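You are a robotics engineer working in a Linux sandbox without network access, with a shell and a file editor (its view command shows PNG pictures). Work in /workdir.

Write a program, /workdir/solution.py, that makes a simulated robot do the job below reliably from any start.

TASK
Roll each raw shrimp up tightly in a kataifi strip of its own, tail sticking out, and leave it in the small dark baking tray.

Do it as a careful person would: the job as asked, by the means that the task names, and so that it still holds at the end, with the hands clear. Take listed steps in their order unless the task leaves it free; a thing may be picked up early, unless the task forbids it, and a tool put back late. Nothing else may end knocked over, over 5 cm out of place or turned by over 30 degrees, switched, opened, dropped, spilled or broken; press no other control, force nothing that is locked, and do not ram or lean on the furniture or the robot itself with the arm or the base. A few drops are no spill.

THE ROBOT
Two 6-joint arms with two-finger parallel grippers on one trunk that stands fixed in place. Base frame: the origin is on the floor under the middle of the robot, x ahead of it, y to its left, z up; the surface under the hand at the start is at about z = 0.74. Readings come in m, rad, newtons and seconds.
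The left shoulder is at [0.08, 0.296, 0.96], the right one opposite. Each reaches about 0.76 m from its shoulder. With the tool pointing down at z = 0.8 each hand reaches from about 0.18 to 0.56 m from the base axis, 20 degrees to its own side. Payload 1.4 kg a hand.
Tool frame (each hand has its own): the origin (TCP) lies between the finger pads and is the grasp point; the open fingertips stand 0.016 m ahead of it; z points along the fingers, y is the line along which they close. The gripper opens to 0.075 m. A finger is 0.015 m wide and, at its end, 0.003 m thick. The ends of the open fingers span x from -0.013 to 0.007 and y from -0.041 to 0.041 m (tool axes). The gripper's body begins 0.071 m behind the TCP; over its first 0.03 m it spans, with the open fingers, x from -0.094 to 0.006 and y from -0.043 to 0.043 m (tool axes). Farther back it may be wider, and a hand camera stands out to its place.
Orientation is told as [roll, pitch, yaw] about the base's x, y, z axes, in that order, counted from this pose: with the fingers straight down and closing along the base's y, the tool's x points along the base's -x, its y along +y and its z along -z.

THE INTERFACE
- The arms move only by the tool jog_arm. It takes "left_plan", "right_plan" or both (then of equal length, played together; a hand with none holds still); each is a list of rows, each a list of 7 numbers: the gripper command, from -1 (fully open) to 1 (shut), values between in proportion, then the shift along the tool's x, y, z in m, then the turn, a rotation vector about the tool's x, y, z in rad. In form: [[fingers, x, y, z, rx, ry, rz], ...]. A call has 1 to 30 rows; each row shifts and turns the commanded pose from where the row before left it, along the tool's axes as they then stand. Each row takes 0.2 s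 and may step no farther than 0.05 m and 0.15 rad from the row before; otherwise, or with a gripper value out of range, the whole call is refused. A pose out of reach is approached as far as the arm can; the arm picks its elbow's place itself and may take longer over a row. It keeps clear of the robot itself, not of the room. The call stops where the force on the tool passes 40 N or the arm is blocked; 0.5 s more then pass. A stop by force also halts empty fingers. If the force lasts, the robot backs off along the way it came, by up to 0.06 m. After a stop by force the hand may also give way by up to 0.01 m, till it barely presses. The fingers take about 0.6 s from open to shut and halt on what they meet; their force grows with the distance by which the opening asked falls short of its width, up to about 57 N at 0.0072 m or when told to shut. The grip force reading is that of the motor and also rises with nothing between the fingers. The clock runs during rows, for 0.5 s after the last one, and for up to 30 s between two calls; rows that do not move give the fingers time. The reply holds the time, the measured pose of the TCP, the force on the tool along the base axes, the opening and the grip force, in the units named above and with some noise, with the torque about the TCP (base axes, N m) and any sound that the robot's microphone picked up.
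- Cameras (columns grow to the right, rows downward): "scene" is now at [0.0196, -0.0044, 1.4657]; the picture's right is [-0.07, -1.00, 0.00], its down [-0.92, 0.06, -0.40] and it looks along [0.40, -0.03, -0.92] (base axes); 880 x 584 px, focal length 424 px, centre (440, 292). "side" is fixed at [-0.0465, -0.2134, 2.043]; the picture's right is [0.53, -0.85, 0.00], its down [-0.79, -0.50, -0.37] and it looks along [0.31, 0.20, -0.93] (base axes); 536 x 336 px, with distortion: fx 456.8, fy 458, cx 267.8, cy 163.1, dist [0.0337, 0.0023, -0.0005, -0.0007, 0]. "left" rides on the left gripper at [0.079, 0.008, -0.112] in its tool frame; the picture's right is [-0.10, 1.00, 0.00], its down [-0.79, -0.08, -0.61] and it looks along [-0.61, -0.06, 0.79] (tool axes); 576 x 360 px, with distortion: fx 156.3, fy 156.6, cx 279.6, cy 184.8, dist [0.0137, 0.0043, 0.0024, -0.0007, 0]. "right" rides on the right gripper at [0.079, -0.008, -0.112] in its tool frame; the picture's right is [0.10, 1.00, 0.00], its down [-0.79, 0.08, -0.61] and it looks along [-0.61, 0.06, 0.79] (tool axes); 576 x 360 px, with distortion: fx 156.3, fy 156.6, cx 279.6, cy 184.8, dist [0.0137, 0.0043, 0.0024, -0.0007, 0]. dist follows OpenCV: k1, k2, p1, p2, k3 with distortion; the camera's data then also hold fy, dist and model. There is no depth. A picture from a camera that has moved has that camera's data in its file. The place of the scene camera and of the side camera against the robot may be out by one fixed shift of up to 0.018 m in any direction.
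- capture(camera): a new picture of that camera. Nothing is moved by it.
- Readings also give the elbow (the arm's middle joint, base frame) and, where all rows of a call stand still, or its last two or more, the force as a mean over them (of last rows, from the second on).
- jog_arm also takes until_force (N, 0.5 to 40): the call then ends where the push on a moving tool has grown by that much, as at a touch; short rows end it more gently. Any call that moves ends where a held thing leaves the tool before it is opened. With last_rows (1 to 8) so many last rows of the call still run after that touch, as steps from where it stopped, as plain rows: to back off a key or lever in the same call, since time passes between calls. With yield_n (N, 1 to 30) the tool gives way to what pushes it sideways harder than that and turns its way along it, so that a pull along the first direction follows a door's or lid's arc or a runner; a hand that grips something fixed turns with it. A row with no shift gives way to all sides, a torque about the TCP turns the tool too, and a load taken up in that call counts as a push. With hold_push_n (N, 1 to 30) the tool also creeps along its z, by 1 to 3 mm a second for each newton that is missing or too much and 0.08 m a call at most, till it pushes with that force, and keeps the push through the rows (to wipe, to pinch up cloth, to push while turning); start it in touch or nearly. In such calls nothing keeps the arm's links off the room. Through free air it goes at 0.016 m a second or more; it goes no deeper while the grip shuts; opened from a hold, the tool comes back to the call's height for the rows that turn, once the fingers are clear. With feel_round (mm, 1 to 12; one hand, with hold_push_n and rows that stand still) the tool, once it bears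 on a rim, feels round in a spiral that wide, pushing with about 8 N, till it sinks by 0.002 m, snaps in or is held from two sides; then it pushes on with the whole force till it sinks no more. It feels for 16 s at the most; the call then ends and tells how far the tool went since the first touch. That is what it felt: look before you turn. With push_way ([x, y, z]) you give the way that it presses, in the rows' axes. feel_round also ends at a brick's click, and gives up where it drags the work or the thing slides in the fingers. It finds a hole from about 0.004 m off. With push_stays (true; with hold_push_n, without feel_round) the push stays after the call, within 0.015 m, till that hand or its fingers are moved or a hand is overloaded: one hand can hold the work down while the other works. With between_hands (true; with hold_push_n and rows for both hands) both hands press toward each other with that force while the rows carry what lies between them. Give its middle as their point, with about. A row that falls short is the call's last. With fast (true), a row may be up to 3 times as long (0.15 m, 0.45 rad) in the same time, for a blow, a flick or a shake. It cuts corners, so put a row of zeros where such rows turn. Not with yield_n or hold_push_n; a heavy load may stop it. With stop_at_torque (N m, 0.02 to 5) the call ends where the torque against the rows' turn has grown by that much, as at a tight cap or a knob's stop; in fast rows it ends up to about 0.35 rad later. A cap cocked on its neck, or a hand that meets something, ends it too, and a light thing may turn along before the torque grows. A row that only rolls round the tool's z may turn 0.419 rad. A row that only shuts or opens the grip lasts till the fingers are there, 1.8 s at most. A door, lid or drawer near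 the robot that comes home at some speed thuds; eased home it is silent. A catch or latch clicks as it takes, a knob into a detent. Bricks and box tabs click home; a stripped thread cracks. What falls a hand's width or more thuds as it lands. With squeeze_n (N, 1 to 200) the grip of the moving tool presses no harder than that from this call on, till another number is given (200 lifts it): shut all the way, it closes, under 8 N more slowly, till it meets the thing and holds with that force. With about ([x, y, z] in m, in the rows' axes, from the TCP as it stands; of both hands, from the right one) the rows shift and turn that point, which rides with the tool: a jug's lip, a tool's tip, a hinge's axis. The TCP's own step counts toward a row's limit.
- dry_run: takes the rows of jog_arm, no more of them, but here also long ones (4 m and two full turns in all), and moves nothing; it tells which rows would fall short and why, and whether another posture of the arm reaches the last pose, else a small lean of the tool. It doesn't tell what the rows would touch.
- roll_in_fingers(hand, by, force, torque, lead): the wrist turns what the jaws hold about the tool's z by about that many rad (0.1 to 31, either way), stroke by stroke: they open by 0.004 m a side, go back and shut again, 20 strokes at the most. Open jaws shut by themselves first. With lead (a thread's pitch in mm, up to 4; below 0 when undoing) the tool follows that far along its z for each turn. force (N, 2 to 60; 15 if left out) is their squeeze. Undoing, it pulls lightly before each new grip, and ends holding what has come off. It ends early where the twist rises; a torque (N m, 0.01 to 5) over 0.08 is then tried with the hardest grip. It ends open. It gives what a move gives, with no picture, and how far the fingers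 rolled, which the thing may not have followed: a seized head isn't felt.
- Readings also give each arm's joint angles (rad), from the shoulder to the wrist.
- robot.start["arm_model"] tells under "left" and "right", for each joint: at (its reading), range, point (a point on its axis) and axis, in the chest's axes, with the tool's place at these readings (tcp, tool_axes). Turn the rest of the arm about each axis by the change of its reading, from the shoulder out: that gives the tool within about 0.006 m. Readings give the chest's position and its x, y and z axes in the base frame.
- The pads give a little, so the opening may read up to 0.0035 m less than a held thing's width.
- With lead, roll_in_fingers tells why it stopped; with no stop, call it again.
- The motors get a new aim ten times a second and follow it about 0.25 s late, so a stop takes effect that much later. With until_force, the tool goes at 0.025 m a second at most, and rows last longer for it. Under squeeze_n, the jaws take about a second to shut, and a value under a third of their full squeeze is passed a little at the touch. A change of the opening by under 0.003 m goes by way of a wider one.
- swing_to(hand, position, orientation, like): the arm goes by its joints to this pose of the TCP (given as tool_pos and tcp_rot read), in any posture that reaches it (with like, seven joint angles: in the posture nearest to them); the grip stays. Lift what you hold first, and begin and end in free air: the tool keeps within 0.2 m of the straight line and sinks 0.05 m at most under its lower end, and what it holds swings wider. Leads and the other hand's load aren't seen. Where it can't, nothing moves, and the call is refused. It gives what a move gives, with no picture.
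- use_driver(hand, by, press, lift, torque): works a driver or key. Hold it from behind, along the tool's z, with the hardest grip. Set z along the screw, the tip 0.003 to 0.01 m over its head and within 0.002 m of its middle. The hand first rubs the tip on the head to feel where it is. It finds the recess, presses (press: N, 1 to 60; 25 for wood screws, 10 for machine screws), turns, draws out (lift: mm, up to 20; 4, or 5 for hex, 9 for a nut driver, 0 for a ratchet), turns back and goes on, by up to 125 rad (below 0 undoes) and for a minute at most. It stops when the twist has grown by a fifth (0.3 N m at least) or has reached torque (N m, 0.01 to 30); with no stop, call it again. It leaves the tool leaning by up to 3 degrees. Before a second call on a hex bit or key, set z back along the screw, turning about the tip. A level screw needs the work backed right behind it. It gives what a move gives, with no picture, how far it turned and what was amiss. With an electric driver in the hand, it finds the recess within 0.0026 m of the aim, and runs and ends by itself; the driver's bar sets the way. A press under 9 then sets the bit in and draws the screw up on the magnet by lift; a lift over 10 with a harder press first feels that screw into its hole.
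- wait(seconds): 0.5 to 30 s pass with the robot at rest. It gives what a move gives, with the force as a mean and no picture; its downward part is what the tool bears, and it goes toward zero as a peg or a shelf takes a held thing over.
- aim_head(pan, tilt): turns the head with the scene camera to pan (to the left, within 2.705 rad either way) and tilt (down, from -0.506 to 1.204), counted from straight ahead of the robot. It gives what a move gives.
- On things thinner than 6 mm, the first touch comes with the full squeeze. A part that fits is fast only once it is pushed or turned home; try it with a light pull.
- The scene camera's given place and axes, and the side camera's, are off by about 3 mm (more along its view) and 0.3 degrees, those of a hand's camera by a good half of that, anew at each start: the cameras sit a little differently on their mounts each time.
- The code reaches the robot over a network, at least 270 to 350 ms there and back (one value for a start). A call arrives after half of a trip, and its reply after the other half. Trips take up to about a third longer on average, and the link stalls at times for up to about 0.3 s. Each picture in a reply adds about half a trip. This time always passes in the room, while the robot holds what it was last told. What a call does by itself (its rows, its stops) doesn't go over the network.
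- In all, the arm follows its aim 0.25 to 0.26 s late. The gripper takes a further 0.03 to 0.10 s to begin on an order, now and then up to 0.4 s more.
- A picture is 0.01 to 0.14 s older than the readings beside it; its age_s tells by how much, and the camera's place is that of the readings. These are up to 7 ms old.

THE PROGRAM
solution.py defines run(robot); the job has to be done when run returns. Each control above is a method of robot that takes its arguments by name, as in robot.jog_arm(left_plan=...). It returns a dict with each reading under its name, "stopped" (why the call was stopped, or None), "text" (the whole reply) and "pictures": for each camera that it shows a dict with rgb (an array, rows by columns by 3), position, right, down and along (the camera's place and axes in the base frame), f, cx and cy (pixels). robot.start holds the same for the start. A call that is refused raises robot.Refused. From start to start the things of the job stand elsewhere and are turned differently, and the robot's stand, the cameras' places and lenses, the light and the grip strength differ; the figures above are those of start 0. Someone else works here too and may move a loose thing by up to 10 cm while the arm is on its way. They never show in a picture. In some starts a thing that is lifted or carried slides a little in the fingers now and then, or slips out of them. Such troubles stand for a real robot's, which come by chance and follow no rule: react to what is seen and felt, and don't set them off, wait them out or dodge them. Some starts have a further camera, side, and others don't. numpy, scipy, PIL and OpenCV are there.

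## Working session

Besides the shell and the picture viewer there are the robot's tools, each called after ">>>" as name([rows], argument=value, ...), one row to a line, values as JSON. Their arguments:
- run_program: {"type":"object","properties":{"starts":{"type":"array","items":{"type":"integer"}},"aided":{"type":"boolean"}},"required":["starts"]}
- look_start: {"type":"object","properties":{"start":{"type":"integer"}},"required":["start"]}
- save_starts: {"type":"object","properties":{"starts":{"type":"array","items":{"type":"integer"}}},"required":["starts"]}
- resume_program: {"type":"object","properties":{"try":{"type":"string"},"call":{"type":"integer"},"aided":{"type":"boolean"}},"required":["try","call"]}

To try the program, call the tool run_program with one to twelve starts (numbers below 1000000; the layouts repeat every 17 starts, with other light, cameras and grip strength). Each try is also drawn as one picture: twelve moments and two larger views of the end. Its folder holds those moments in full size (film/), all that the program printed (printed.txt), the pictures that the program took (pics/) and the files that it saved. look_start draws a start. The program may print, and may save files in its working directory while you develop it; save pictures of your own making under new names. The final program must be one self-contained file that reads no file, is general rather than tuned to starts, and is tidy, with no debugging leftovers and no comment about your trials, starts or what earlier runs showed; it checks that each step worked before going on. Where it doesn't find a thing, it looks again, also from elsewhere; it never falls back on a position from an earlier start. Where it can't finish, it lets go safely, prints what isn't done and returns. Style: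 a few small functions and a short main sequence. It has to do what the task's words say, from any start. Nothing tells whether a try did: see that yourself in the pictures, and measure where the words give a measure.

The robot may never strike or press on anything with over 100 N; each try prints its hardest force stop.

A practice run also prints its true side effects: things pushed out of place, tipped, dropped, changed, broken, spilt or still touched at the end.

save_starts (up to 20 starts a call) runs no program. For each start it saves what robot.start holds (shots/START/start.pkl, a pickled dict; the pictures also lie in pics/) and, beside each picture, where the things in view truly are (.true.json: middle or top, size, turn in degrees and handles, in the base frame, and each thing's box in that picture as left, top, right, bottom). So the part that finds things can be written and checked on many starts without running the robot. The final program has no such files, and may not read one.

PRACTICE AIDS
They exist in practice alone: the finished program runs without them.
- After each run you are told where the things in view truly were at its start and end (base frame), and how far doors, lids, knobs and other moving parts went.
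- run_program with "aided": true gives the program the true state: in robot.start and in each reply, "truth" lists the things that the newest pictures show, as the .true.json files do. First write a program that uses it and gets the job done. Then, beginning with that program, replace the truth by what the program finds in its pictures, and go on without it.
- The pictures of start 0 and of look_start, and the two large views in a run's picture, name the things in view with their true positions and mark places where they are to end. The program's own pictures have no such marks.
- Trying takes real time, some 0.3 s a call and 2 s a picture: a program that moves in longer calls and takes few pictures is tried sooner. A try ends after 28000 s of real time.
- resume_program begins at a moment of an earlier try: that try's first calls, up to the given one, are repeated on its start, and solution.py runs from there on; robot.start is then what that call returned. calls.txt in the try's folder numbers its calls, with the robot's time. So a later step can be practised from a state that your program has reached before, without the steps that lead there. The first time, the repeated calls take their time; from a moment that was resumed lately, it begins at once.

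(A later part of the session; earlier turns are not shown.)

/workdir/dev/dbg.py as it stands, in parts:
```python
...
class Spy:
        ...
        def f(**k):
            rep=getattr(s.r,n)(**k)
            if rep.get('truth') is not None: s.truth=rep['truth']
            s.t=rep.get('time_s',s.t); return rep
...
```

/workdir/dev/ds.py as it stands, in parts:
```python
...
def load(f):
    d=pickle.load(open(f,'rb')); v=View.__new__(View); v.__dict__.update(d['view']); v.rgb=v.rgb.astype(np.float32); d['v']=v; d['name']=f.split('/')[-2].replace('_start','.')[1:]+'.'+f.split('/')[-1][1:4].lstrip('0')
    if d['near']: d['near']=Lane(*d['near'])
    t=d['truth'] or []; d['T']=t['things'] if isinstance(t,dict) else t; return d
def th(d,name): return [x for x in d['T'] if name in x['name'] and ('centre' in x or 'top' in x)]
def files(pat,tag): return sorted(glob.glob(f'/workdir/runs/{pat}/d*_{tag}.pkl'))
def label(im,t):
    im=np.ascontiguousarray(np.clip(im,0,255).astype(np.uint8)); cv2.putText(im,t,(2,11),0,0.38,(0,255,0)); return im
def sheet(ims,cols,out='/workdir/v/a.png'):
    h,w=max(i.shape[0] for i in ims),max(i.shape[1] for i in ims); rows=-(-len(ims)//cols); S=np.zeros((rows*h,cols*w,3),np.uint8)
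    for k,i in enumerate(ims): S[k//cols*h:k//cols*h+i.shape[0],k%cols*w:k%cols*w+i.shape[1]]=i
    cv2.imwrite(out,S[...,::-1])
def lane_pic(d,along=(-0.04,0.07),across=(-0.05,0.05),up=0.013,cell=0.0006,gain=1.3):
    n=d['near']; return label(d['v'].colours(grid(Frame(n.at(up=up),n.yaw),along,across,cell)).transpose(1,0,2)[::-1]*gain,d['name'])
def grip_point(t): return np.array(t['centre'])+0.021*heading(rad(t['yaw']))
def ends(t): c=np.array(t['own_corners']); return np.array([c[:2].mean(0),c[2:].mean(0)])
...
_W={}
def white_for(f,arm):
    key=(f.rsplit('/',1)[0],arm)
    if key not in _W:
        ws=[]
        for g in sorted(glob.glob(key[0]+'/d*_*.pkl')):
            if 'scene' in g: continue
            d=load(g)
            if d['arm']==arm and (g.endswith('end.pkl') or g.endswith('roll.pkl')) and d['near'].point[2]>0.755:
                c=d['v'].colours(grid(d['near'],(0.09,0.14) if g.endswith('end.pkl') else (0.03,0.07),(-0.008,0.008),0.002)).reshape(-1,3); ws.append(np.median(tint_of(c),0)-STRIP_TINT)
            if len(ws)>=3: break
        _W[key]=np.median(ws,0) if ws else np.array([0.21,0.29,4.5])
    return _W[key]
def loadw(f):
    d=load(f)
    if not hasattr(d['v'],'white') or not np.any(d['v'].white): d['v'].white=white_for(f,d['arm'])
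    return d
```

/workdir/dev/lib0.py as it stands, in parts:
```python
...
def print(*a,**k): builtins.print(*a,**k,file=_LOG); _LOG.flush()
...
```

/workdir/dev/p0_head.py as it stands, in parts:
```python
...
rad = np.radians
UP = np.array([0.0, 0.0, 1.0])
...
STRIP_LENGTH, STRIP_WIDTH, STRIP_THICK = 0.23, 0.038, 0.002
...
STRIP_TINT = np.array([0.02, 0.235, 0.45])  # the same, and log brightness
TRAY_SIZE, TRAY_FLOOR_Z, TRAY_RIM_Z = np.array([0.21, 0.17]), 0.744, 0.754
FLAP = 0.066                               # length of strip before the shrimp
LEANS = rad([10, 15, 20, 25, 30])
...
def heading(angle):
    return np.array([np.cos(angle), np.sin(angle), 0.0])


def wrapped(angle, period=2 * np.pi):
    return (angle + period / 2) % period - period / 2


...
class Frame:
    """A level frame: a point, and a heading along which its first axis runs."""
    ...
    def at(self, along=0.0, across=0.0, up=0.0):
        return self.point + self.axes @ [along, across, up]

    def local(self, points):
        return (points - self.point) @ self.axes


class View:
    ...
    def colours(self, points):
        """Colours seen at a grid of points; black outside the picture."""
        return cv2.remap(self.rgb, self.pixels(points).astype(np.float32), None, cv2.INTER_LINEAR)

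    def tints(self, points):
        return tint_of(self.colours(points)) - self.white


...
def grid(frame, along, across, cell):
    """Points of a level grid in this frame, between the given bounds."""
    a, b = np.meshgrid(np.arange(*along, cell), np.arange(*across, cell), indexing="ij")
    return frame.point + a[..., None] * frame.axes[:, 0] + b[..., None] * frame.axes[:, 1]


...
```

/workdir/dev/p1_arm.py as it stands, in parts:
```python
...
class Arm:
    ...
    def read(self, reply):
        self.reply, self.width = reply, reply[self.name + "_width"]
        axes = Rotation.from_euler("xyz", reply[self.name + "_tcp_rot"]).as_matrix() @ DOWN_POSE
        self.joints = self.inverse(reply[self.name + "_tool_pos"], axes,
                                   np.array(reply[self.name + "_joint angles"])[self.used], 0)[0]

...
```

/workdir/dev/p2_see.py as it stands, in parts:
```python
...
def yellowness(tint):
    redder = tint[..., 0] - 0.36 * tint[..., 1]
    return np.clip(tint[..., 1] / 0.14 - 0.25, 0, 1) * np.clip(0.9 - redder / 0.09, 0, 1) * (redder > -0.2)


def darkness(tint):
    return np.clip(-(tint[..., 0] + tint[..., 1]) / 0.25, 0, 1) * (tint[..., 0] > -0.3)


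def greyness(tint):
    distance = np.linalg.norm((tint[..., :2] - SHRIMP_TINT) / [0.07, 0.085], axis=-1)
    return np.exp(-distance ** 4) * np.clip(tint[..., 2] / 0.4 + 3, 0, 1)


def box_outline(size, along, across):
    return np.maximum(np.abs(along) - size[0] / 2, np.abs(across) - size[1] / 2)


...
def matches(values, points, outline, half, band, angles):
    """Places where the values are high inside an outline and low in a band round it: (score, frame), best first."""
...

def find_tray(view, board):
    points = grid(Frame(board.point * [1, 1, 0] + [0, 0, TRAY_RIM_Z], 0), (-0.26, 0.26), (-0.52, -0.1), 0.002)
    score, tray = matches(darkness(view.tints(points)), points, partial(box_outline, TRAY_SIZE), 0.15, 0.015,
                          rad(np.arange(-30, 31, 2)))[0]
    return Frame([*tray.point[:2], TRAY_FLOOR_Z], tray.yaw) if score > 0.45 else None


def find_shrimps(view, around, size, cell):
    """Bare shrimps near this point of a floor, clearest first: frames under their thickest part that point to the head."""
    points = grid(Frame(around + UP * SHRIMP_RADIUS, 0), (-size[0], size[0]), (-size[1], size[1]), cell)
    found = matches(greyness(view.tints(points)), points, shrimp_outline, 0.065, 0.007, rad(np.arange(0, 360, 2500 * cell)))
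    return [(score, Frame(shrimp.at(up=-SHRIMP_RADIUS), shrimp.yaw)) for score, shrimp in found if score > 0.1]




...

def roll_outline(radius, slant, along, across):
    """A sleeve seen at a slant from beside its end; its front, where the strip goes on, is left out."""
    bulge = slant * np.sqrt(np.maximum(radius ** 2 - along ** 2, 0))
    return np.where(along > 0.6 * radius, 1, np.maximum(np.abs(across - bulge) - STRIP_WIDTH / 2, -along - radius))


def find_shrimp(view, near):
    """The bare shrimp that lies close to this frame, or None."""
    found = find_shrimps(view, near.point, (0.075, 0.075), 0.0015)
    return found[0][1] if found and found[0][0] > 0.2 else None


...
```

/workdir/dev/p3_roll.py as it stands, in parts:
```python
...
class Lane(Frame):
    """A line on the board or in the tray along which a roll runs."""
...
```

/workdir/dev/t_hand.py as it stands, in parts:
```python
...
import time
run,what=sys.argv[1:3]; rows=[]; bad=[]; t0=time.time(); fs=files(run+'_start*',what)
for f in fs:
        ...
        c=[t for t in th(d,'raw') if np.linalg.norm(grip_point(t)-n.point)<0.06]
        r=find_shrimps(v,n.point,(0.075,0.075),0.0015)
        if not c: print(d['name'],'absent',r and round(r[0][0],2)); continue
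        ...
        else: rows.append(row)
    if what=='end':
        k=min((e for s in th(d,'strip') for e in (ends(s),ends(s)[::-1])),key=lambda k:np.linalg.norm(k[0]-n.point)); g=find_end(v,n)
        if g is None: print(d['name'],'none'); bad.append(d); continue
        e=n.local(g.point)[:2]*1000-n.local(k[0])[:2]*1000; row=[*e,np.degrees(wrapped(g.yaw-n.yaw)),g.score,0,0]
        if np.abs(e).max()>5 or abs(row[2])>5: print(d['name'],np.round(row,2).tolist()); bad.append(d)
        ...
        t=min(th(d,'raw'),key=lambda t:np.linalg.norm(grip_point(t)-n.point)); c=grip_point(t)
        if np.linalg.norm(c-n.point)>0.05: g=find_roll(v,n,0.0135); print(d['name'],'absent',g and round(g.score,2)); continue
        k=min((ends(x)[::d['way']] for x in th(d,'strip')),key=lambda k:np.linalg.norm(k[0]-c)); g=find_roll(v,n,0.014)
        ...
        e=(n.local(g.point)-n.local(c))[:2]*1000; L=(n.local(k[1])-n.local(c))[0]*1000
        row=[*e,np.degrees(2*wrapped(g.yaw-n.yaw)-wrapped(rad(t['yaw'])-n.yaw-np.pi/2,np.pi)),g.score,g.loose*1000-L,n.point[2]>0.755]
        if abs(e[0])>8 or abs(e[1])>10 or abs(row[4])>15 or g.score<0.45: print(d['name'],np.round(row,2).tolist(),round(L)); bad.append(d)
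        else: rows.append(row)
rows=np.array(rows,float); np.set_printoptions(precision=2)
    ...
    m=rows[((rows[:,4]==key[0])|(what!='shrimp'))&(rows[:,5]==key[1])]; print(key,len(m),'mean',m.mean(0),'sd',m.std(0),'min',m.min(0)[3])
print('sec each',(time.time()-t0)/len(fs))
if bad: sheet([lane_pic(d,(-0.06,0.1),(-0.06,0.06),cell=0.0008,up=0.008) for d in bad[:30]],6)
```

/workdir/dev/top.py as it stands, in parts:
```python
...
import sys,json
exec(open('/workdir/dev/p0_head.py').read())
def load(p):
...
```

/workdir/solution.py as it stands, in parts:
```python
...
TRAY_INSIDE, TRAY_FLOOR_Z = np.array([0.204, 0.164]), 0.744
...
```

View /workdir/v/a.png

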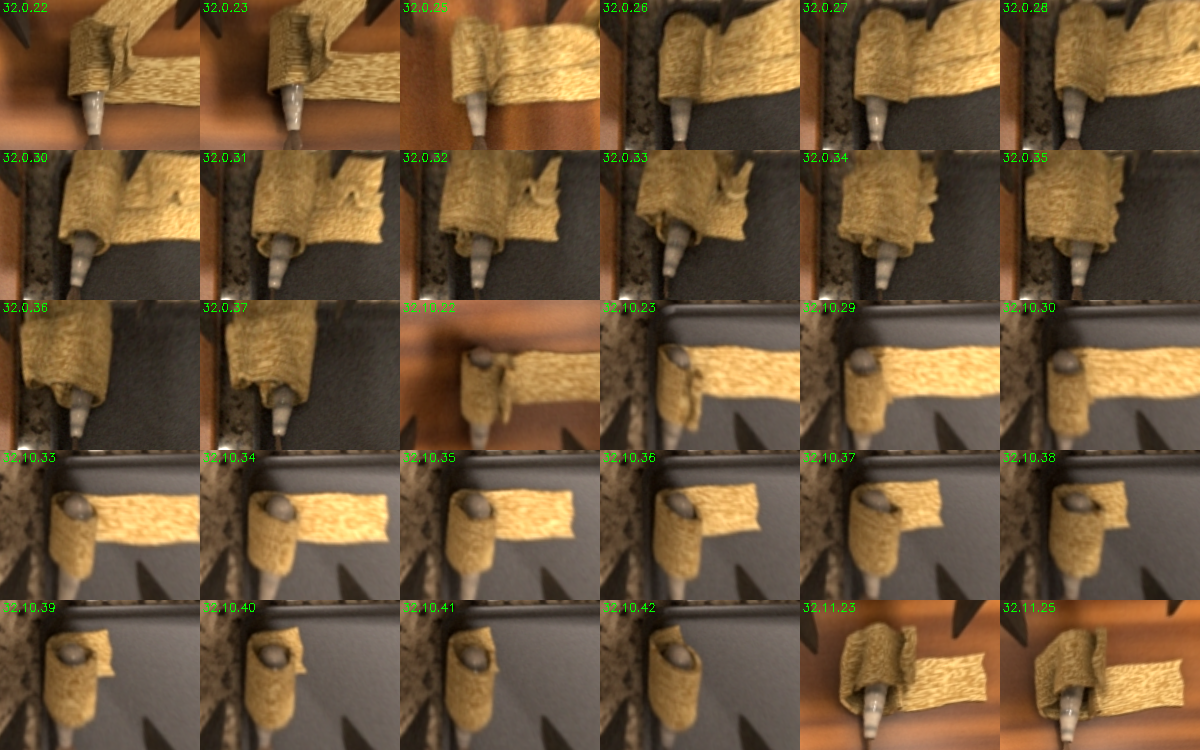

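```bash
cd /workdir; cat > /tmp/a.py <<'E'
exec(open('/workdir/dev/ds.py').read())
ims=[]
for nm in '3.53 3.56 3.59 3.61 3.63 3.66 4.14 4.20 4.25 4.30 4.33 5.17 16.85 16.87 16.91 16.94 16.98 16.100 12.77 12.79 12.82 12.85 12.88 12.90 11.60 11.66 11.72 11.79 11.29 11.36'.split():
    a,b=nm.split('.'); fs=files('032_start'+a,'roll'); f=min(fs,key=lambda f:abs(int(f.split('/')[-1][1:4])-int(b)))
    d=loadw(f); n=d['near']; im=lane_pic(d,(-0.04,0.08),(-0.05,0.05),cell=0.0006,up=0.013)
    t=min(th(d,'raw'),key=lambda t:np.linalg.norm(grip_point(t)-n.point)); c=n.local(grip_point(t))
    cv2.circle(im,(int((c[0]+0.04)/0.0006),int((0.05-c[1])/0.0006)),2,(255,0,0),-1); ims.append(im)
sheet(ims,6)
E
python3 /tmp/a.py
```

```text
(no output)
```

View /workdir/v/a.png

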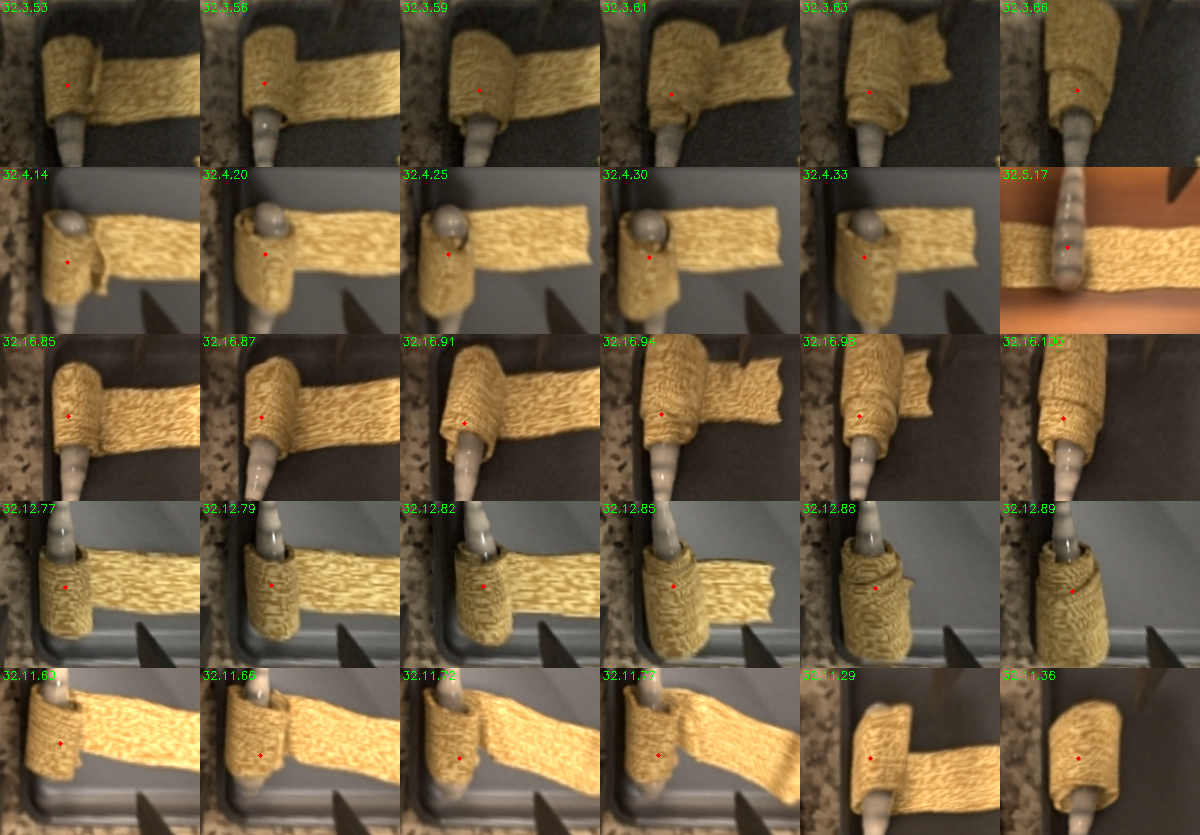

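```bash
cd /workdir; cat > /tmp/a.py <<'E'
exec(open('/workdir/dev/ds.py').read())
for st in (3,4,5,10,11,12,16):
    out=[];last=None
    for f in files('032_start%d'%st,'roll'):
        d=load(f); n=d['near']
        if n.point[2]>0.756: continue
        sh=min(th(d,'raw'),key=lambda t:np.linalg.norm(grip_point(t)-n.point)); c=grip_point(sh); h=heading(rad(sh['yaw']))
        if last is None or abs(wrapped(n.yaw-last))>0.5: out.append('\n%d cam%+d:'%(st,np.sign((d['v'].position-c)@h))); i=0
        last=n.yaw; i+=1
        x=min(th(d,'strip'),key=lambda x:np.linalg.norm(ends(x)[::d['way']][0]-c)); k=ends(x)[::d['way']]; cr=np.array(x['own_corners']); e=cr[2]-cr[3] if d['way']>0 else cr[0]-cr[1]
        e=e*np.sign(e@h); fw=np.cross(UP,h); fw*=np.sign(fw@heading(n.yaw))
        if i%2: out.append('L%.0f i%.0f o%.0f k%.0f t%.0f|'%((k[1]-c)@fw*1000,(k[0]-c)@h*1000,(k[1]-c)@h*1000,-np.degrees(np.arctan2(e@fw,e@h)),sh['tilt']))
    print(''.join(out),end='')
print(); print(sh); print(x)
E
python3 /tmp/a.py
```

```text
3 cam-1:L155 i2 o7 k-1 t1|L146 i1 o8 k-2 t24|L122 i1 o20 k3 t74|L100 i1 o14 k1 t134|L74 i-1 o18 k4 t153|L60 i-2 o16 k7 t104|L60 i-3 o15 k6 t108|L60 i-1 o19 k8 t109|L59 i-2 o18 k11 t111|L58 i-3 o16 k8 t107|
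3 cam-1:L156 i4 o16 k12 t3|L141 i4 o26 k14 t54|L128 i6 o22 k10 t81|L97 i5 o32 k17 t152|L67 i5 o39 k21 t123|L42 i6 o40 k24 t54|L14 i5 o39 k27 t12|
4 cam+1:L155 i7 o-0 k5 t14|L142 i9 o1 k4 t63|L129 i9 o10 k9 t104|L113 i6 o6 k8 t149|L98 i5 o6 k8 t166|L93 i5 o5 k8 t148|L90 i6 o4 k7 t150|L87 i6 o1 k5 t150|L85 i6 o1 k4 t146|L83 i7 o3 k7 t139|
5 cam+1:L134 i-1 o20 k9 t1|L65 i6 o29 k-18 t60|L64 i10 o26 k-21 t60|L59 i7 o25 k-18 t55|L55 i5 o26 k-12 t65|L49 i8 o27 k-11 t61|L40 i9 o29 k-5 t72|L21 i9 o31 k1 t64|
5 cam-1:L154 i6 o14 k9 t2|L143 i-0 o3 k6 t37|L111 i-0 o4 k5 t113|L80 i-3 o4 k7 t157|L48 i-6 o3 k11 t71|L10 i-5 o7 k13 t20|
10 cam+1:L155 i6 o7 k4 t92|L140 i2 o-0 k2 t151|L136 i-0 o0 k4 t145|L131 i-2 o1 k5 t142|L126 i-1 o3 k5 t141|L104 i-2 o16 k12 t162|L82 i-2 o14 k11 t109|L58 i-2 o13 k11 t32|L36 i-3 o14 k12 t22|L22 i-2 o17 k16 t56|
11 cam-1:L147 i8 o-4 k-3 t94|L134 i5 o-16 k-9 t130|L101 i6 o5 k-1 t158|L73 i6 o8 k3 t65|L42 i6 o-1 k-3 t17|L5 i7 o3 k6 t92|
11 cam-1:L160 i2 o-10 k-2 t171|L151 i-1 o9 k1 t143|L148 i-2 o19 k6 t129|L144 i-5 o20 k10 t129|L140 i-11 o7 k8 t138|L135 i-14 o13 k12 t162|L124 i-12 o32 k21 t170|L127 i-13 o23 k15 t166|L125 i-13 o20 k16 t149|L119 i-13 o28 k19 t151|
12 cam+1:L158 i-2 o-7 k-0 t62|L139 i-5 o-6 k2 t3|L123 i-5 o-5 k2 t43|L109 i-5 o-4 k3 t70|L97 i-6 o-12 k-2 t104|L79 i-6 o-11 k-1 t155|L60 i-4 o-8 k1 t150|L42 i-5 o-8 k3 t104|L26 i-6 o-8 k3 t66|L7 i-5 o-8 k2 t14|
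12 cam-1:L160 i2 o14 k2 t159|L147 i1 o13 k-0 t125|L129 i-2 o18 k6 t72|L106 i-4 o19 k7 t4|L78 i-2 o20 k7 t72|L51 i-2 o25 k11 t147|L23 i-7 o26 k18 t151|
16 cam+1:L113 i6 o-26 k-8 t169|L106 i3 o-33 k-9 t164|L97 i2 o-40 k-11 t155|L95 i4 o-33 k-7 t162|L90 i4 o-38 k-11 t172|L82 i3 o-36 k-9 t169|L73 i1 o-39 k-10 t149|L65 i2 o-37 k-8 t130|L43 i2 o-41 k-11 t122|L30 i2 o-42 k-9 t78|
16 cam-1:L156 i-1 o20 k5 t159|L139 i2 o45 k16 t171|L115 i1 o48 k17 t121|L96 i2 o43 k14 t68|L74 i2 o40 k12 t13|L62 i1 o34 k8 t33|L44 i0 o33 k9 t71|L21 i-0 o32 k9 t127|
{'name': 'straightened raw shrimp', 'centre': [0.372, -0.22, 0.756], 'size': [0.095, 0.023, 0.02], 'yaw': -4.0, 'tilt': 163, 'foot_top_z': [0.736, 0.776]}
{'name': 'buttered kataifi strip', 'centre': [0.402, -0.22, 0.76], 'corners': [[0.438, -0.21, 0.761], [0.374, -0.205, 0.758], [0.37, -0.232, 0.759], [0.442, -0.231, 0.751]], 'top_z': 0.782, 'own_corners': [[0.405, -0.233, 0.745], [0.442, -0.231, 0.751], [0.405, -0.216, 0.773], [0.377, -0.207, 0.753]], 'lies_open': 0.3}
```

```bash
cd /workdir; python3 - <<'E'
s=open('/workdir/dev/p2_see.py').read()
s=s[:s.index('def roll_outline')]+'''def find_shrimp(view, near, swing=180):
    """The bare shrimp that lies close to this frame and points its way within so many degrees, or None."""
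    found = find_shrimps(view, near.point, (0.075, 0.075), 0.0015, near.yaw + rad(np.arange(-swing, swing, 3)))
    return found[0][1] if found and found[0][0] > 0.35 else None


def find_end(view, lane):
    """The lane, moved to where the end of its strip lies, or None."""
    points = grid(Frame(lane.at(up=STRIP_THICK), lane.yaw), (-0.07, 0.07), (-0.06, 0.06), 0.001)
    found = matches(yellowness(view.tints(points)), points, end_outline, 0.04, 0.008, lane.yaw + rad(np.arange(-6, 7, 2)))
    return next((Lane(end.at(up=-STRIP_THICK), lane.yaw) for score, end in found
                 if score > 0.4 and np.abs(lane.local(end.point)).max() < 0.035), None)


def find_roll(view, near, radius):
    """A lane that starts under the wrapped shrimp close to this one, or None. It tells where the strip's free end is."""
    ahead, _, above = near.local(view.position) - UP * radius
    points = grid(Frame(near.at(up=radius), near.yaw), (-0.05, 0.07), (-0.045, 0.045), 0.001)
    sleeve = ndimage.median_filter(yellowness(view.tints(points)), 3)
    back = np.argmin(np.cumsum(np.minimum(sleeve.sum(1), 26) - 13))
    top = back + int(1000 * radius)
    if not 3 < back < 80 or sleeve[top - 4:top + 4].sum(1).min() < 26:
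        return None
    across = np.average(np.arange(90), weights=sleeve[back + 1:back + 7].sum(0))
    roll = Lane(points[back, int(across)] + near.axes @ [(radius + 0.002) * np.hypot(1, ahead / above), 0, -radius], near.yaw)
    points = grid(Frame(roll.at(up=STRIP_THICK), near.yaw), (0, 0.19), (-0.06, 0.06), 0.001)
    strip = ndimage.median_filter(yellowness(view.tints(points)), 3) > 0.4
    end = np.argmax(np.cumsum(np.minimum(strip.sum(1), 36) - 18))
    roll.loose = 0.001 * end
    roll.aside = 0.001 * np.average(np.arange(-60, 60), weights=strip[max(end - 20, 0):end + 1].sum(0) + 1e-6)
    return roll
'''
s=s.replace('''def find_shrimps(view, around, size, cell):''','''def find_shrimps(view, around, size, cell, angles):''').replace("0.065, 0.007, rad(np.arange(0, 360, 2500 * cell)))","0.065, 0.007, angles)")
a=s.index('def find_tray'); b=s.index('def find_shrimps')
s=s[:a]+'''def find_tray(view, near, reach, cell, swing):
    """The tray's floor, within this reach of a frame and turned from it by so many degrees at most, or None."""
    points = grid(Frame([*near.point[:2], near.point[2] + TRAY_RIM_Z - TRAY_FLOOR_Z], near.yaw),
                  (-0.125 - reach, 0.125 + reach), (-0.105 - reach, 0.105 + reach), cell)
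    score, tray = matches(darkness(view.tints(points)), points, partial(box_outline, TRAY_SIZE), 0.135, 0.015,
                          near.yaw + rad(np.arange(-swing, swing + 0.1, 1000 * cell)))[0]
    Lane.score = score #DBG2
    return Frame([*tray.point[:2], near.point[2]], tray.yaw) if score > 0.35 else None


'''+s[b:]
open('/workdir/dev/p2_see.py','w').write(s)
t=open('/workdir/dev/t_hand.py').read()
t=t.replace("r=find_shrimps(v,n.point,(0.075,0.075),0.0015)","r=find_shrimps(v,n.point,(0.075,0.075),0.0015,rad(np.arange(0,360,3)))").replace("g and round(g.score,2))","g and g.loose)")
t=t.replace("row=[*e,np.degrees(2*wrapped(g.yaw-n.yaw)-wrapped(rad(t['yaw'])-n.yaw-np.pi/2,np.pi)),g.score,g.loose*1000-L,n.point[2]>0.755]","row=[*e,(g.aside-g.local(k[1])[1])*1000,1,g.loose*1000-g.local(k[1])[0]*1000 if L>25 else 0,n.point[2]>0.755]").replace("or g.score<0.45","or abs(row[2])>10").replace("abs(e[1])>10","abs(e[1])>15").replace("row=[*e,np.degrees(wrapped(g.yaw-n.yaw)),g.score,0,0]","row=[*e,0,1,0,0]")
t=t.replace("    if what=='end':","""    if len(sys.argv)>3:
        if n.point[2]>0.756 or not th(d,'tray'): continue
        t=th(d,'tray')[0]; T=Frame([*t.get('centre',t.get('top'))[:2],n.point[2]],wrapped(rad(t['yaw']+90),np.pi)); g=find_tray(v,Frame(T.at(0.003,-0.002),T.yaw+0.01),0.012,0.001,4)
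        if g is None: print(d['name'],'none',Lane.score); bad.append(d); continue
        loc=T.local(n.point); w=[loc[0],np.sign(loc[1])*0.085]; e=(n.local(g.at(*w))-n.local(T.at(*w)))[:2]*1000
        print(d['name'].split('.',1)[1],'%.0f,%.0f,%.0f'%(*e,np.degrees(g.yaw-T.yaw)),end='|'); rows.append([*e,np.degrees(g.yaw-T.yaw),Lane.score,0,0]); continue
    if what=='end':""")
open('/workdir/dev/t_hand.py','w').write(t)
E
python3 dev/t_hand.py 032 roll tray | cut -c1-3500; python3 dev/t_hand.py 032 roll | cut -c1-150 | grep -v "^32.0\.\|^32.5.[23]" | tail -50
```

```text
0.14 -2,5,1|32.0.26 none 0.31139788
32.0.27 none 0.2988316
32.0.28 none 0.29141667
32.0.29 none 0.28258395
32.0.30 none 0.26802266
32.0.31 none 0.26818162
32.0.32 none 0.29813302
32.0.33 none 0.32477772
32.0.34 none 0.33546346
32.0.35 none 0.3476648
0.36 13,10,-2|0.37 12,10,-2|10.23 -5,3,1|10.24 5,12,-3|10.25 3,5,-0|10.26 4,5,-1|10.27 4,5,-0|10.28 4,6,-1|10.29 3,5,-0|10.30 4,5,-0|10.31 5,11,-3|10.32 5,12,-3|10.33 4,6,-0|10.34 3,5,-0|10.35 5,12,-3|10.36 5,12,-3|10.37 5,12,-3|10.38 4,11,-3|10.39 5,11,-3|10.40 4,6,-1|10.41 4,6,-1|10.42 5,12,-3|11.26 14,-135,1|11.27 10,-11,5|11.28 12,-9,5|11.29 12,-10,5|11.30 15,-11,5|11.31 12,-9,5|11.32 10,-10,5|11.33 12,-9,5|11.34 13,-10,5|11.35 12,-10,5|11.36 11,-10,5|32.11.58 none 0.32742324
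32.11.59 none 0.31587315
32.11.60 none 0.31464595
32.11.61 none 0.3121351
32.11.62 none 0.30895162
32.11.63 none 0.3046972
32.11.64 none 0.30154157
32.11.65 none 0.30277678
32.11.66 none 0.29792586
32.11.67 none 0.2926898
32.11.68 none 0.283863
32.11.69 none 0.2876299
32.11.70 none 0.27989754
32.11.71 none 0.27852535
32.11.72 none 0.2750255
32.11.73 none 0.2737719
32.11.74 none 0.27124685
32.11.75 none 0.27345267
32.11.76 none 0.27499998
32.11.77 none 0.2688218
12.35 4,-7,1|12.36 3,-7,1|12.37 2,-5,-0|12.38 3,-7,1|12.39 2,-7,1|12.40 3,-7,1|12.41 4,-6,1|12.42 3,-6,1|12.43 4,-6,1|12.44 5,-7,2|12.45 5,-6,1|12.46 5,-7,1|12.47 4,-6,1|12.48 4,-7,2|12.49 4,-6,1|12.50 4,-6,1|12.51 4,-7,2|12.52 4,-6,1|12.53 4,-6,1|32.12.76 none 0.34423533
32.12.77 none 0.34844857
32.12.78 none 0.34797925
32.12.79 none 0.33252236
32.12.80 none 0.32367846
32.12.81 none 0.32058725
32.12.82 none 0.30206332
32.12.83 none 0.30641556
32.12.84 none 0.33390832
32.12.85 none 0.3429911
32.12.86 none 0.33563238
12.87 1,-8,4|12.88 3,-10,5|12.89 4,-11,5|16.37 19,133,1|32.16.38 none 0.29735753
32.16.39 none 0.3133701
32.16.40 none 0.28233016
32.16.41 none 0.26397464
32.16.42 none 0.2607407
32.16.43 none 0.27391306
32.16.44 none 0.2762279
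32.16.45 none 0.2838093
32.16.46 none 0.29651755
32.16.47 none 0.26841205
32.16.48 none 0.29502097
32.16.49 none 0.27690333
32.16.50 none 0.2640722
32.16.51 none 0.26412052
32.16.52 none 0.26925987
32.16.53 none 0.25419158
32.16.54 none 0.23442663
32.16.55 none 0.22372982
32.16.56 none 0.29770425
32.16.85 none 0.25047064
32.16.86 none 0.24362065
32.16.87 none 0.24447908
32.16.88 none 0.23064297
32.16.89 none 0.23191598
32.16.90 none 0.23425521
32.16.91 none 0.2317839
32.16.92 none 0.2339881
32.16.93 none 0.23725745
32.16.94 none 0.23934056
32.16.95 none 0.2290538
32.16.96 none 0.2374616
32.16.97 none 0.23747335
32.16.98 none 0.23669802
32.16.99 none 0.23398472
32.16.100 none 0.23178424
3.20 4,133,1|3.21 5,133,1|3.22 4,9,-0|3.23 4,9,-0|3.24 4,8,-0|3.25 3,9,-0|3.26 4,7,1|3.27 3,9,-0|3.28 4,7,1|3.29 3,6,1|3.30 3,6,1|3.31 4,9,-0|3.32 4,8,-0|3.33 5,9,-0|3.34 4,9,-0|3.35 5,9,-0|3.36 5,7,1|3.37 4,6,1|3.38 4,6,1|3.39 5,7,1|3.53 121,-131,-0|3.54 122,-131,-1|3.55 122,-131,-1|3.56 122,-131,-1|3.57 120,-133,1|3.58 122,-131,-1|3.59 121,-132,-0|3.60 122,-131,-1|3.61 120,-130,1|3.62 123,-129,-2|3.63 120,-134,1|3.64 122,-131,-1|3.65 121,-132,-0|3.66 122,-131,-1|4.14 -3,6,1|32.4.15 none 0.33817843
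4.16 3,9,-0|4.17 3,10,-1|4.18 2,8,-0|4.19 2,8,-0|4.20 -2,6,2|4.21 -1,7,1|4.22 2,8,-0|4.23 4,8,-0|4.24 1,6,1|4.25 3,6,1|4.26 3,8,-0|4.27 4,8,-0|4.28 3,6,1|4.29 3,6,1|4.30 3,6,1|4.31 4,8,-0|4.32 3,9,-0|4.33 0,6,1|5.23 -0,-6,-0|5.24 0,-7,1|5.25 0,-8,1|5.26 1,-9,1|5.27 1,-8,1|5.28 0,-8,1|5.29 2,-9,1|5.30 1,-8,1|5.31 2,-8,1|5.32 1,-9,1|5.33 2,-8,1|5.34 2,-8,1|5.35 2,-8,1|5.36 2,-8,1|5.37 1,-8,1|5.38 0,-8,1|32.5.52 none 0.30977795
32.5.53 none 0.30318493
32.5.54 none 0.29442543
32.5.55 none 0.28116116
32.5.56 none 0.29434308
32.5.57 none 0.2901882
32.5.58 none 0.31390157
32.5.59 none 0.33253694
5.60 4,-9,5|5.61 5,-9,5|32.5.62 none 0.34996203
(0, np.float64(0.0)) 128 mean [ 17.02 -11.66   0.29   0.46   0.     0.  ] sd [36.65 48.56  1.93  0.07  0.    0.  ] min 0.3522060215473175
sec each 0.05615806579589844
32.16.44 none
32.16.45 none
32.16.46 [-3.6, -2.5, 7.57, 1.0, -15.74, 0.0] 85
32.16.48 none
32.16.49 none
32.16.50 none
32.16.51 none
32.16.52 [-8.04, 0.55, 4.86, 1.0, -9.01, 0.0] 56
32.16.53 none
32.16.54 none
32.16.55 none
32.16.56 none
32.16.81 [0.86, 0.02, -17.55, 1.0, 26.0, 1.0] 141
32.16.84 none
32.16.85 none
32.16.86 none
32.16.87 none
32.16.88 none
32.16.89 none
32.16.90 none
32.16.91 none
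32.16.99 none
32.16.100 none
32.3.20 [-1.46, 5.5, -5.68, 1.0, 20.41, 0.0] 155
32.3.24 [-6.05, 15.38, 4.65, 1.0, -1.86, 0.0] 124
32.3.25 [-8.16, 3.47, 5.6, 1.0, -2.06, 0.0] 111
32.3.49 [0.78, 0.81, -10.06, 1.0, 7.78, 1.0] 163
32.3.53 [-2.5, -0.68, -21.35, 1.0, 30.41, 0.0] 156
32.3.54 [-0.89, -1.71, -67.93, 1.0, 39.0, 0.0] 149
32.3.55 [-0.77, -3.71, -70.22, 1.0, 45.62, 0.0] 143
32.3.56 [-0.84, -3.73, -68.98, 1.0, 52.36, 0.0] 136
32.3.57 [-0.21, -0.7, -69.85, 1.0, 59.93, 0.0] 129
32.3.58 [-4.51, -2.6, -71.71, 1.0, 67.82, 0.0] 117
32.3.59 [-7.88, -3.46, -72.02, 1.0, 81.56, 0.0] 100
32.3.60 [-3.63, -5.51, -73.85, 1.0, 99.16, 0.0] 86
32.3.61 [-1.89, 0.62, -74.63, 1.0, 113.91, 0.0] 73
32.3.62 [-3.21, -3.51, -83.02, 1.0, 126.41, 0.0] 59
32.3.66 [-7.48, 14.5, -11.77, 1.0, 0.0, 0.0] 4
32.4.14 [-1.81, 6.51, -3.07, 1.0, 16.92, 0.0] 155
32.4.51 none
32.4.52 absent None
32.5.17 none
32.5.52 [-1.14, 3.7, -1.2, 1.0, 18.55, 0.0] 154
32.5.56 [-9.01, 9.5, 2.85, 1.0, -1.26, 0.0] 111
32.5.57 [-11.86, 5.45, 2.36, 1.0, -1.36, 0.0] 96
32.5.59 [-11.72, 18.54, 2.95, 1.0, -2.0, 0.0] 64
32.5.62 [-12.15, 15.2, -2.93, 1.0, 0.0, 0.0] 11
(0, np.float64(0.0)) 100 mean [-3.3   1.05  1.21  1.    0.44  0.  ] sd [2.53 4.9  3.8  0.   4.07 0.  ] min 1.0
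(0, np.float64(1.0)) 28 mean [-0.42  0.94 -0.18  1.    2.4   1.  ] sd [2.31 3.38 3.23 0.   2.9  0.  ] min 1.0
sec each 0.0036421072622217555
```

```bash
cd /workdir; cat > /tmp/a.py <<'E'
exec(open('/workdir/dev/ds.py').read())
ims=[]
for nm in '3.22 3.56 4.20 5.25 5.57 16.44 16.87 12.38 12.79 11.29 11.66 10.30 0.27'.split()[:12]:
    a,b=nm.split('.'); fs=files('032_start'+a,'roll'); f=min(fs,key=lambda f:abs(int(f.split('/')[-1][1:4])-int(b)))
    d=loadw(f); n=d['near']; print(d['name'],d['v'].white*100)
    p=grid(Frame(n.at(up=0.01),n.yaw),(-0.06,0.19),(-0.08,0.08),0.00084); t=d['v'].tints(p)
    ims.append(label(d['v'].colours(p).transpose(1,0,2)[::-1]*1.3,d['name']))
    ims.append(label(np.dstack([yellowness(t),0*greyness(t),darkness(t)]).transpose(1,0,2)[::-1]*255,''))
sheet(ims,4)
E
python3 /tmp/a.py
```

```text
32.3.22 [ 13.7  25.6 446. ]
32.3.56 [ 13.7  25.6 446. ]
32.4.20 [ 20.8  30.4 420.6]
32.5.25 [ 22.7  29.5 451.8]
32.5.57 [ 22.7  29.5 451.8]
32.16.44 [ 29.1  41.7 355. ]
32.16.87 [ 29.1  41.7 355. ]
32.12.38 [ 13.8  25.5 448.1]
32.12.79 [ 13.8  25.5 448.1]
32.11.29 [ 22.4  29.9 452.3]
32.11.66 [ 22.4  29.9 452.3]
32.10.30 [ 23.8  29.9 432.9]
```

View /workdir/v/a.png

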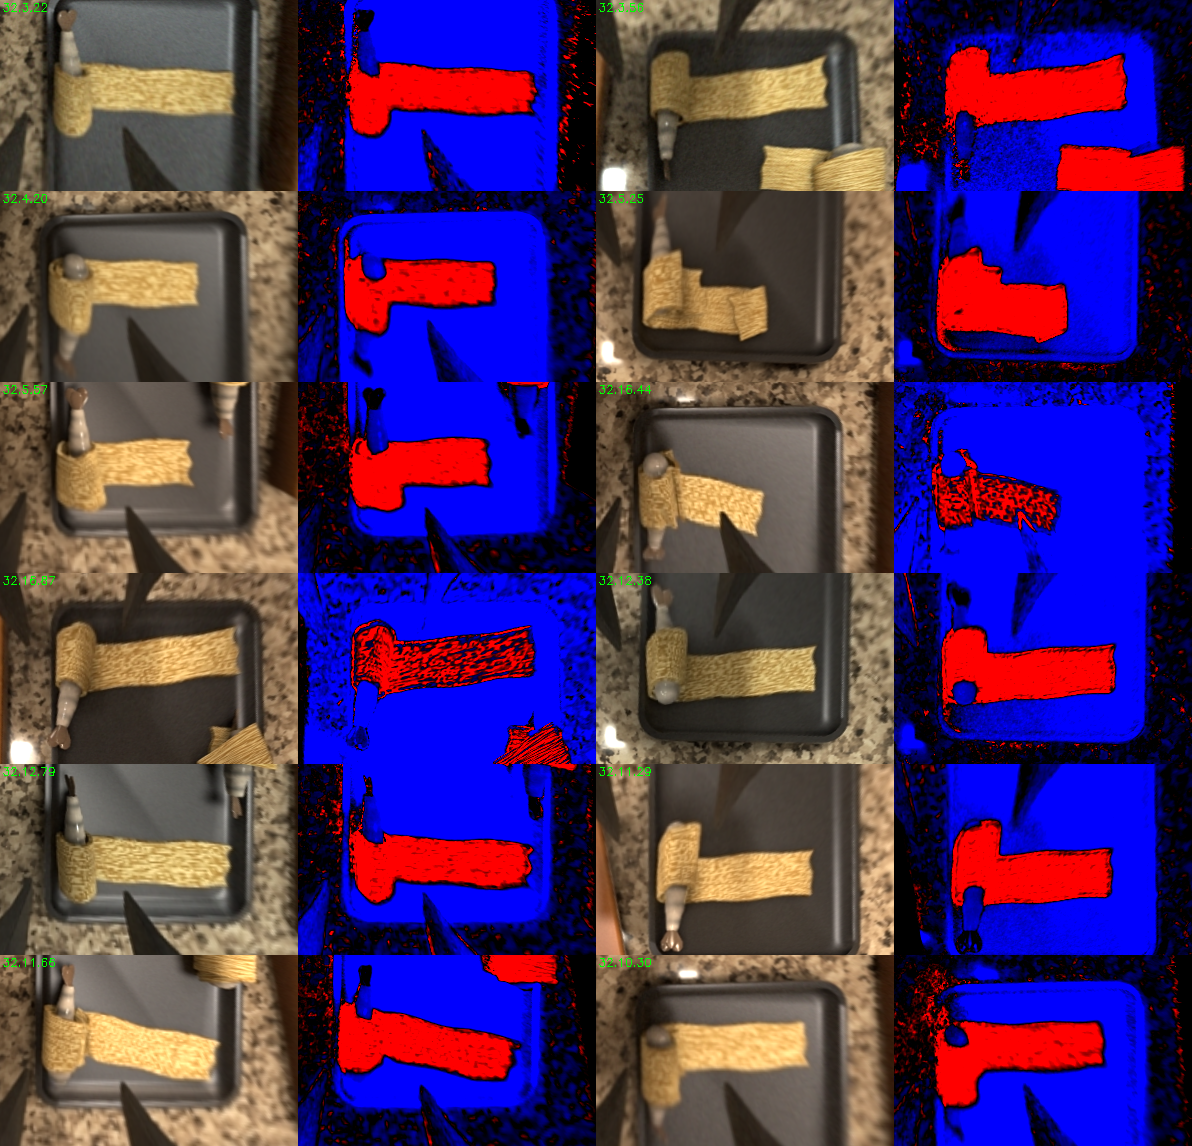

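```bash
cd /workdir; python3 - <<'E'
s=open('/workdir/dev/p2_see.py').read()
a=s.index('def find_tray'); b=s.index('def find_shrimps')
s=s[:a]+'''def find_tray(view, board):
    points = grid(Frame(board.point * [1, 1, 0] + [0, 0, TRAY_RIM_Z], 0), (-0.3, 0.3), (-0.56, -0.1), 0.002)
    tint = view.tints(points)
    score, tray = matches(darkness(tint), points, partial(box_outline, TRAY_SIZE), 0.15, 0.015, rad(np.arange(-40, 41, 2)))[0]
    return Frame([*tray.point[:2], TRAY_FLOOR_Z], tray.yaw) if score > 0.35 else None


'''+s[b:]
s=s[:s.index('def find_roll')]+'''def pastry(view, points):
    """Which of these points show kataifi, and not just its mirror image in the tray."""
    tint = view.tints(points)
    yellow = ndimage.median_filter(yellowness(tint), 3) > 0.45
    return yellow & (tint[..., 2] > np.median(tint[yellow, 2]) - 0.85) if yellow.any() else yellow


def find_roll(view, near, radius):
    """A lane that starts under the wrapped shrimp close to this one, or None. It tells where the strip's free end is."""
    ahead, _, above = near.local(view.position) - UP * radius
    points = grid(Frame(near.at(up=radius), near.yaw), (-0.05, 0.06), (-0.045, 0.045), 0.001)
    sleeve = pastry(view, points)
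    back = np.argmin(np.cumsum(np.minimum(sleeve.sum(1), 26) - 13))
    top = back + int(1000 * radius)
    if not 3 < back < 80 or sleeve[top - 4:top + 4].sum(1).min() < 24:
        return None
    across = np.average(np.arange(90), weights=sleeve[back + 1:back + 7].sum(0))
    roll = Lane(points[back, int(across)] + near.axes @ [(radius + 0.002) * np.hypot(1, ahead / above), 0, -radius], near.yaw)
    parts = ndimage.label(pastry(view, grid(Frame(roll.at(up=STRIP_THICK), near.yaw), (-0.01, 0.19), (-0.07, 0.07), 0.001)))[0]
    strip = parts == np.bincount(parts[:25].ravel(), minlength=2)[1:].argmax() + 1
    end = np.argmax(np.cumsum(np.minimum(strip.sum(1), 32) - 16))
    roll.loose = 0.001 * end - 0.01
    roll.aside = 0.001 * np.average(np.arange(-70, 70), weights=strip[max(end - 20, 0):end + 1].sum(0) + 1e-6)
    return roll


def find_wall(view, wall, middle):
    """The lane that starts at the tray's wall, moved to where the tray now is, or None. Its middle lies so far across."""
    points = grid(Frame(wall.at(up=TRAY_RIM_Z - TRAY_FLOOR_Z), wall.yaw), (-0.1, 0.1), (-0.1, 0.1), 0.001)
    tint = view.tints(points)

    def corner(along, across):
        distance = box_outline(TRAY_SIZE[::-1], along - TRAY_INSIDE[1] / 2, across - middle)
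        return np.where((distance < -0.008) | (along > 0.035), 1, distance)

    found = matches(np.maximum(darkness(tint), pastry(view, points)), points, corner, 0.075, 0.008, wall.yaw + rad(np.arange(-5, 6)))
    Lane.score = found[0][0] #DBG2
    return next((Lane([*lane.point[:2], wall.point[2]], lane.yaw) for score, lane in found
                 if score > 0.25 and np.abs(wall.local(lane.point)).max() < 0.025), None)
'''
open('/workdir/dev/p2_see.py','w').write(s)
h=open('/workdir/dev/p0_head.py').read()
h=h.replace("TRAY_SIZE, TRAY_FLOOR_Z, TRAY_RIM_Z = np.array([0.21, 0.17]), 0.744, 0.754\n","TRAY_SIZE, TRAY_INSIDE = np.array([0.21, 0.17]), np.array([0.204, 0.164])\nTRAY_FLOOR_Z, TRAY_RIM_Z = 0.744, 0.754\n")
open('/workdir/dev/p0_head.py','w').write(h)
t=open('/workdir/dev/t_hand.py').read()
a=t.index("        t=th(d,'tray')[0]"); b=t.index("    if what=='end':")
t=t[:a]+"""        t=th(d,'tray')[0]; T=Frame([*t.get('centre',t.get('top'))[:2],n.point[2]],wrapped(rad(t['yaw']+90),np.pi))
        loc=T.local(n.point); w=Lane(T.at(loc[0],np.sign(loc[1])*0.082),T.yaw-np.sign(loc[1])*np.pi/2); g=find_wall(v,Lane(w.at(0.003,-0.004),w.yaw+0.02),w.local(T.point)[1])
        if g is None: print(d['name'][3:],'none %.2f'%Lane.score,end='|'); bad.append(d); continue
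        e=w.local(g.point)[:2]*1000; key=d['name'].split('.')[1]+str(np.sign(loc[1])); per.setdefault(key,[]).append([*e,np.degrees(g.yaw-w.yaw),Lane.score*100]); rows.append([*e,np.degrees(g.yaw-w.yaw),Lane.score,0,0]); continue
"""+t[b:]
t=t.replace("rows=[];","rows=[]; per={};").replace("print('sec each'","for k,x in per.items(): print(k,len(x),np.mean(x,0).round(1),np.std(x,0).round(1))\nprint('sec each'")
open('/workdir/dev/t_hand.py','w').write(t)
d=open('/workdir/dev/ds.py').read()
d=d.replace("            if len(ws)>=3: break\n        _W[key]=np.median(ws,0) if ws else","            if len(ws)>=8: break\n        _W[key]=np.median(sorted(ws,key=lambda w:w[0])[:3],0) if ws else")
open('/workdir/dev/ds.py','w').write(d)
E
python3 dev/t_hand.py 032 roll tray | cut -c1-1500; python3 dev/t_hand.py 032 roll | cut -c1-150 | grep -v "^32.0\.\|^32.5.[23]" | tail -50
```

```text
0.33 none 0.55|0.36 none 0.62|0.37 none 0.55|10.28 none 0.35|10.29 none 0.33|10.30 none 0.35|10.31 none 0.32|11.26 none 0.53|11.27 none 0.59|11.28 none 0.60|11.29 none 0.53|11.30 none 0.58|11.32 none 0.53|11.36 none 0.56|11.58 none 0.63|11.69 none 0.60|11.70 none 0.62|11.71 none 0.65|11.74 none 0.66|11.76 none 0.64|12.39 none 0.59|12.41 none 0.60|12.42 none 0.61|12.43 none 0.60|12.44 none 0.59|12.46 none 0.60|12.47 none 0.62|12.48 none 0.61|12.49 none 0.59|12.50 none 0.61|12.51 none 0.62|12.52 none 0.58|12.53 none 0.52|16.46 none 0.42|16.56 none 0.32|16.99 none 0.73|16.100 none 0.70|3.21 none 0.79|4.14 none 0.32|4.15 none 0.40|4.16 none 0.38|4.17 none 0.31|4.21 none 0.35|4.24 none 0.28|4.25 none 0.27|4.26 none 0.28|4.27 none 0.30|4.28 none 0.28|4.29 none 0.28|4.30 none 0.29|4.31 none 0.26|4.33 none 0.40|5.23 none 0.44|5.24 none 0.52|5.31 none 0.57|5.33 none 0.55|5.34 none 0.55|5.35 none 0.52|(0, np.float64(0.0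)) 156 mean [ 1.74 -2.24  1.92  0.56  0.    0.  ] sd [ 5.83 12.09  3.54  0.12  0.    0.  ] min 0.3077237010002136
0-1.0 1 [-4.2  4.9 -0.9 60.5] [0. 0. 0. 0.]
01.0 9 [-0.7  7.8 -2.5 55.5] [9.3 8.  2.2 2.5]
10-1.0 16 [  5.  -22.6   4.1  43.6] [1.3 4.6 1.2 4.8]
111.0 4 [ 3.  -5.7 -2.1 55.4] [0.7 0.8 1.1 2.4]
11-1.0 14 [-0.7  1.7  4.6 60.2] [3.3 0.8 2.1 2.1]
121.0 6 [ 5.7 -8.1  5.5 55.3] [2.9 0.7 0.7 2.5]
12-1.0 14 [-1.6  0.6  3.  64.8] [3.3 2.6 2.9 1.3]
16-1.0 18 [ 0.3  4.9 -0.4 39. ] [3.5 1.4 3.9 1.7]
161.0 14 [13.6 -4.2  2.9 72.1] [ 2.8 10.6  3.5  0.6]
3-1.0 19 [-4.4  3.7  0.9 71.3] [0.8 1.8 0.9 6.7]
31.0 14 [  1.8 -13.3  -2.1  49.9] [ 2.  10.3  3.4  2.5]
4-1.0 6 [  7.2 -22.6   3.5  35.4] [1.2 8.3 1.8 3.5]
51.0 10 [ 1.3 17.   3.3 53. ] [3.3 1.7 1.6 4. ]
5-1.0 11 [-0.7  2.7  4.6 59.3] [2.1 4.3 2.  1. ]
sec each 0.031192671927960467
32.11.72 [-3.45, 12.5, 12.43, 1.0, -7.82, 0.0] 126
32.11.73 [-3.79, 15.42, 11.52, 1.0, -8.62, 0.0] 125
32.11.74 [-6.99, 19.45, 13.61, 1.0, -7.45, 0.0] 123
32.11.75 [-4.01, 14.38, 12.82, 1.0, -9.21, 0.0] 124
32.11.76 [-7.85, 22.5, 12.87, 1.0, -9.22, 0.0] 118
32.11.77 [-3.57, 12.45, 12.93, 1.0, -8.03, 0.0] 121
32.12.35 [1.54, 3.47, 5.26, 1.0, 19.64, 0.0] 158
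32.12.52 none
32.12.53 [-2.09, 6.5, 13.99, 1.0, 0.0, 0.0] 7
32.12.77 [0.09, -2.32, -4.48, 1.0, 16.01, 0.0] 153
32.16.34 [-16.76, 6.53, -0.26, 1.0, -0.73, 1.0] 69
32.16.36 [-21.55, 9.5, -1.15, 1.0, -3.01, 1.0] 68
32.16.54 [-3.0, -11.47, 11.5, 1.0, -7.6, 0.0] 41
32.16.55 none
32.16.56 [-3.2, -18.49, 18.44, 1.0, 0.0, 0.0] 17
32.16.85 [6.24, 0.5, 4.68, 1.0, 17.11, 0.0] 156
32.3.20 [1.54, 1.5, -3.1, 1.0, 17.41, 0.0] 155
32.3.53 [-0.5, 2.32, 8.21, 1.0, 24.41, 0.0] 156
32.3.65 [-3.35, 22.46, -9.24, 1.0, 0.0, 0.0] 17
32.3.66 [-5.48, 18.5, -11.13, 1.0, 0.0, 0.0] 4
32.4.11 [-0.13, 2.37, -3.67, 1.0, 20.09, 1.0] 161
32.4.13 [-0.26, -1.63, -8.14, 1.0, 18.95, 1.0] 161
32.4.14 none
32.4.15 none
32.4.16 none
32.4.17 none
32.4.18 none
32.4.19 none
32.4.20 none
32.4.21 none
32.4.22 none
32.4.23 none
32.4.24 none
32.4.25 none
32.4.26 none
32.4.27 none
32.4.28 none
32.4.29 none
32.4.30 none
32.4.31 none
32.4.32 none
32.4.33 none
32.4.51 none
32.4.52 absent None
32.5.17 none
32.5.52 [1.86, -0.3, -1.04, 1.0, 16.55, 0.0] 154
32.5.62 [-9.15, 13.2, -3.19, 1.0, 0.0, 0.0] 11
(0, np.float64(0.0)) 120 mean [-0.54  0.69  1.99  1.    0.46  0.  ] sd [2.96 5.29 4.24 0.   4.57 0.  ] min 1.0
(0, np.float64(1.0)) 25 mean [0.85 1.28 0.03 1.   1.49 1.  ] sd [1.89 3.54 2.26 0.   1.82 0.  ] min 1.0
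sec each 0.004365604675233596
```

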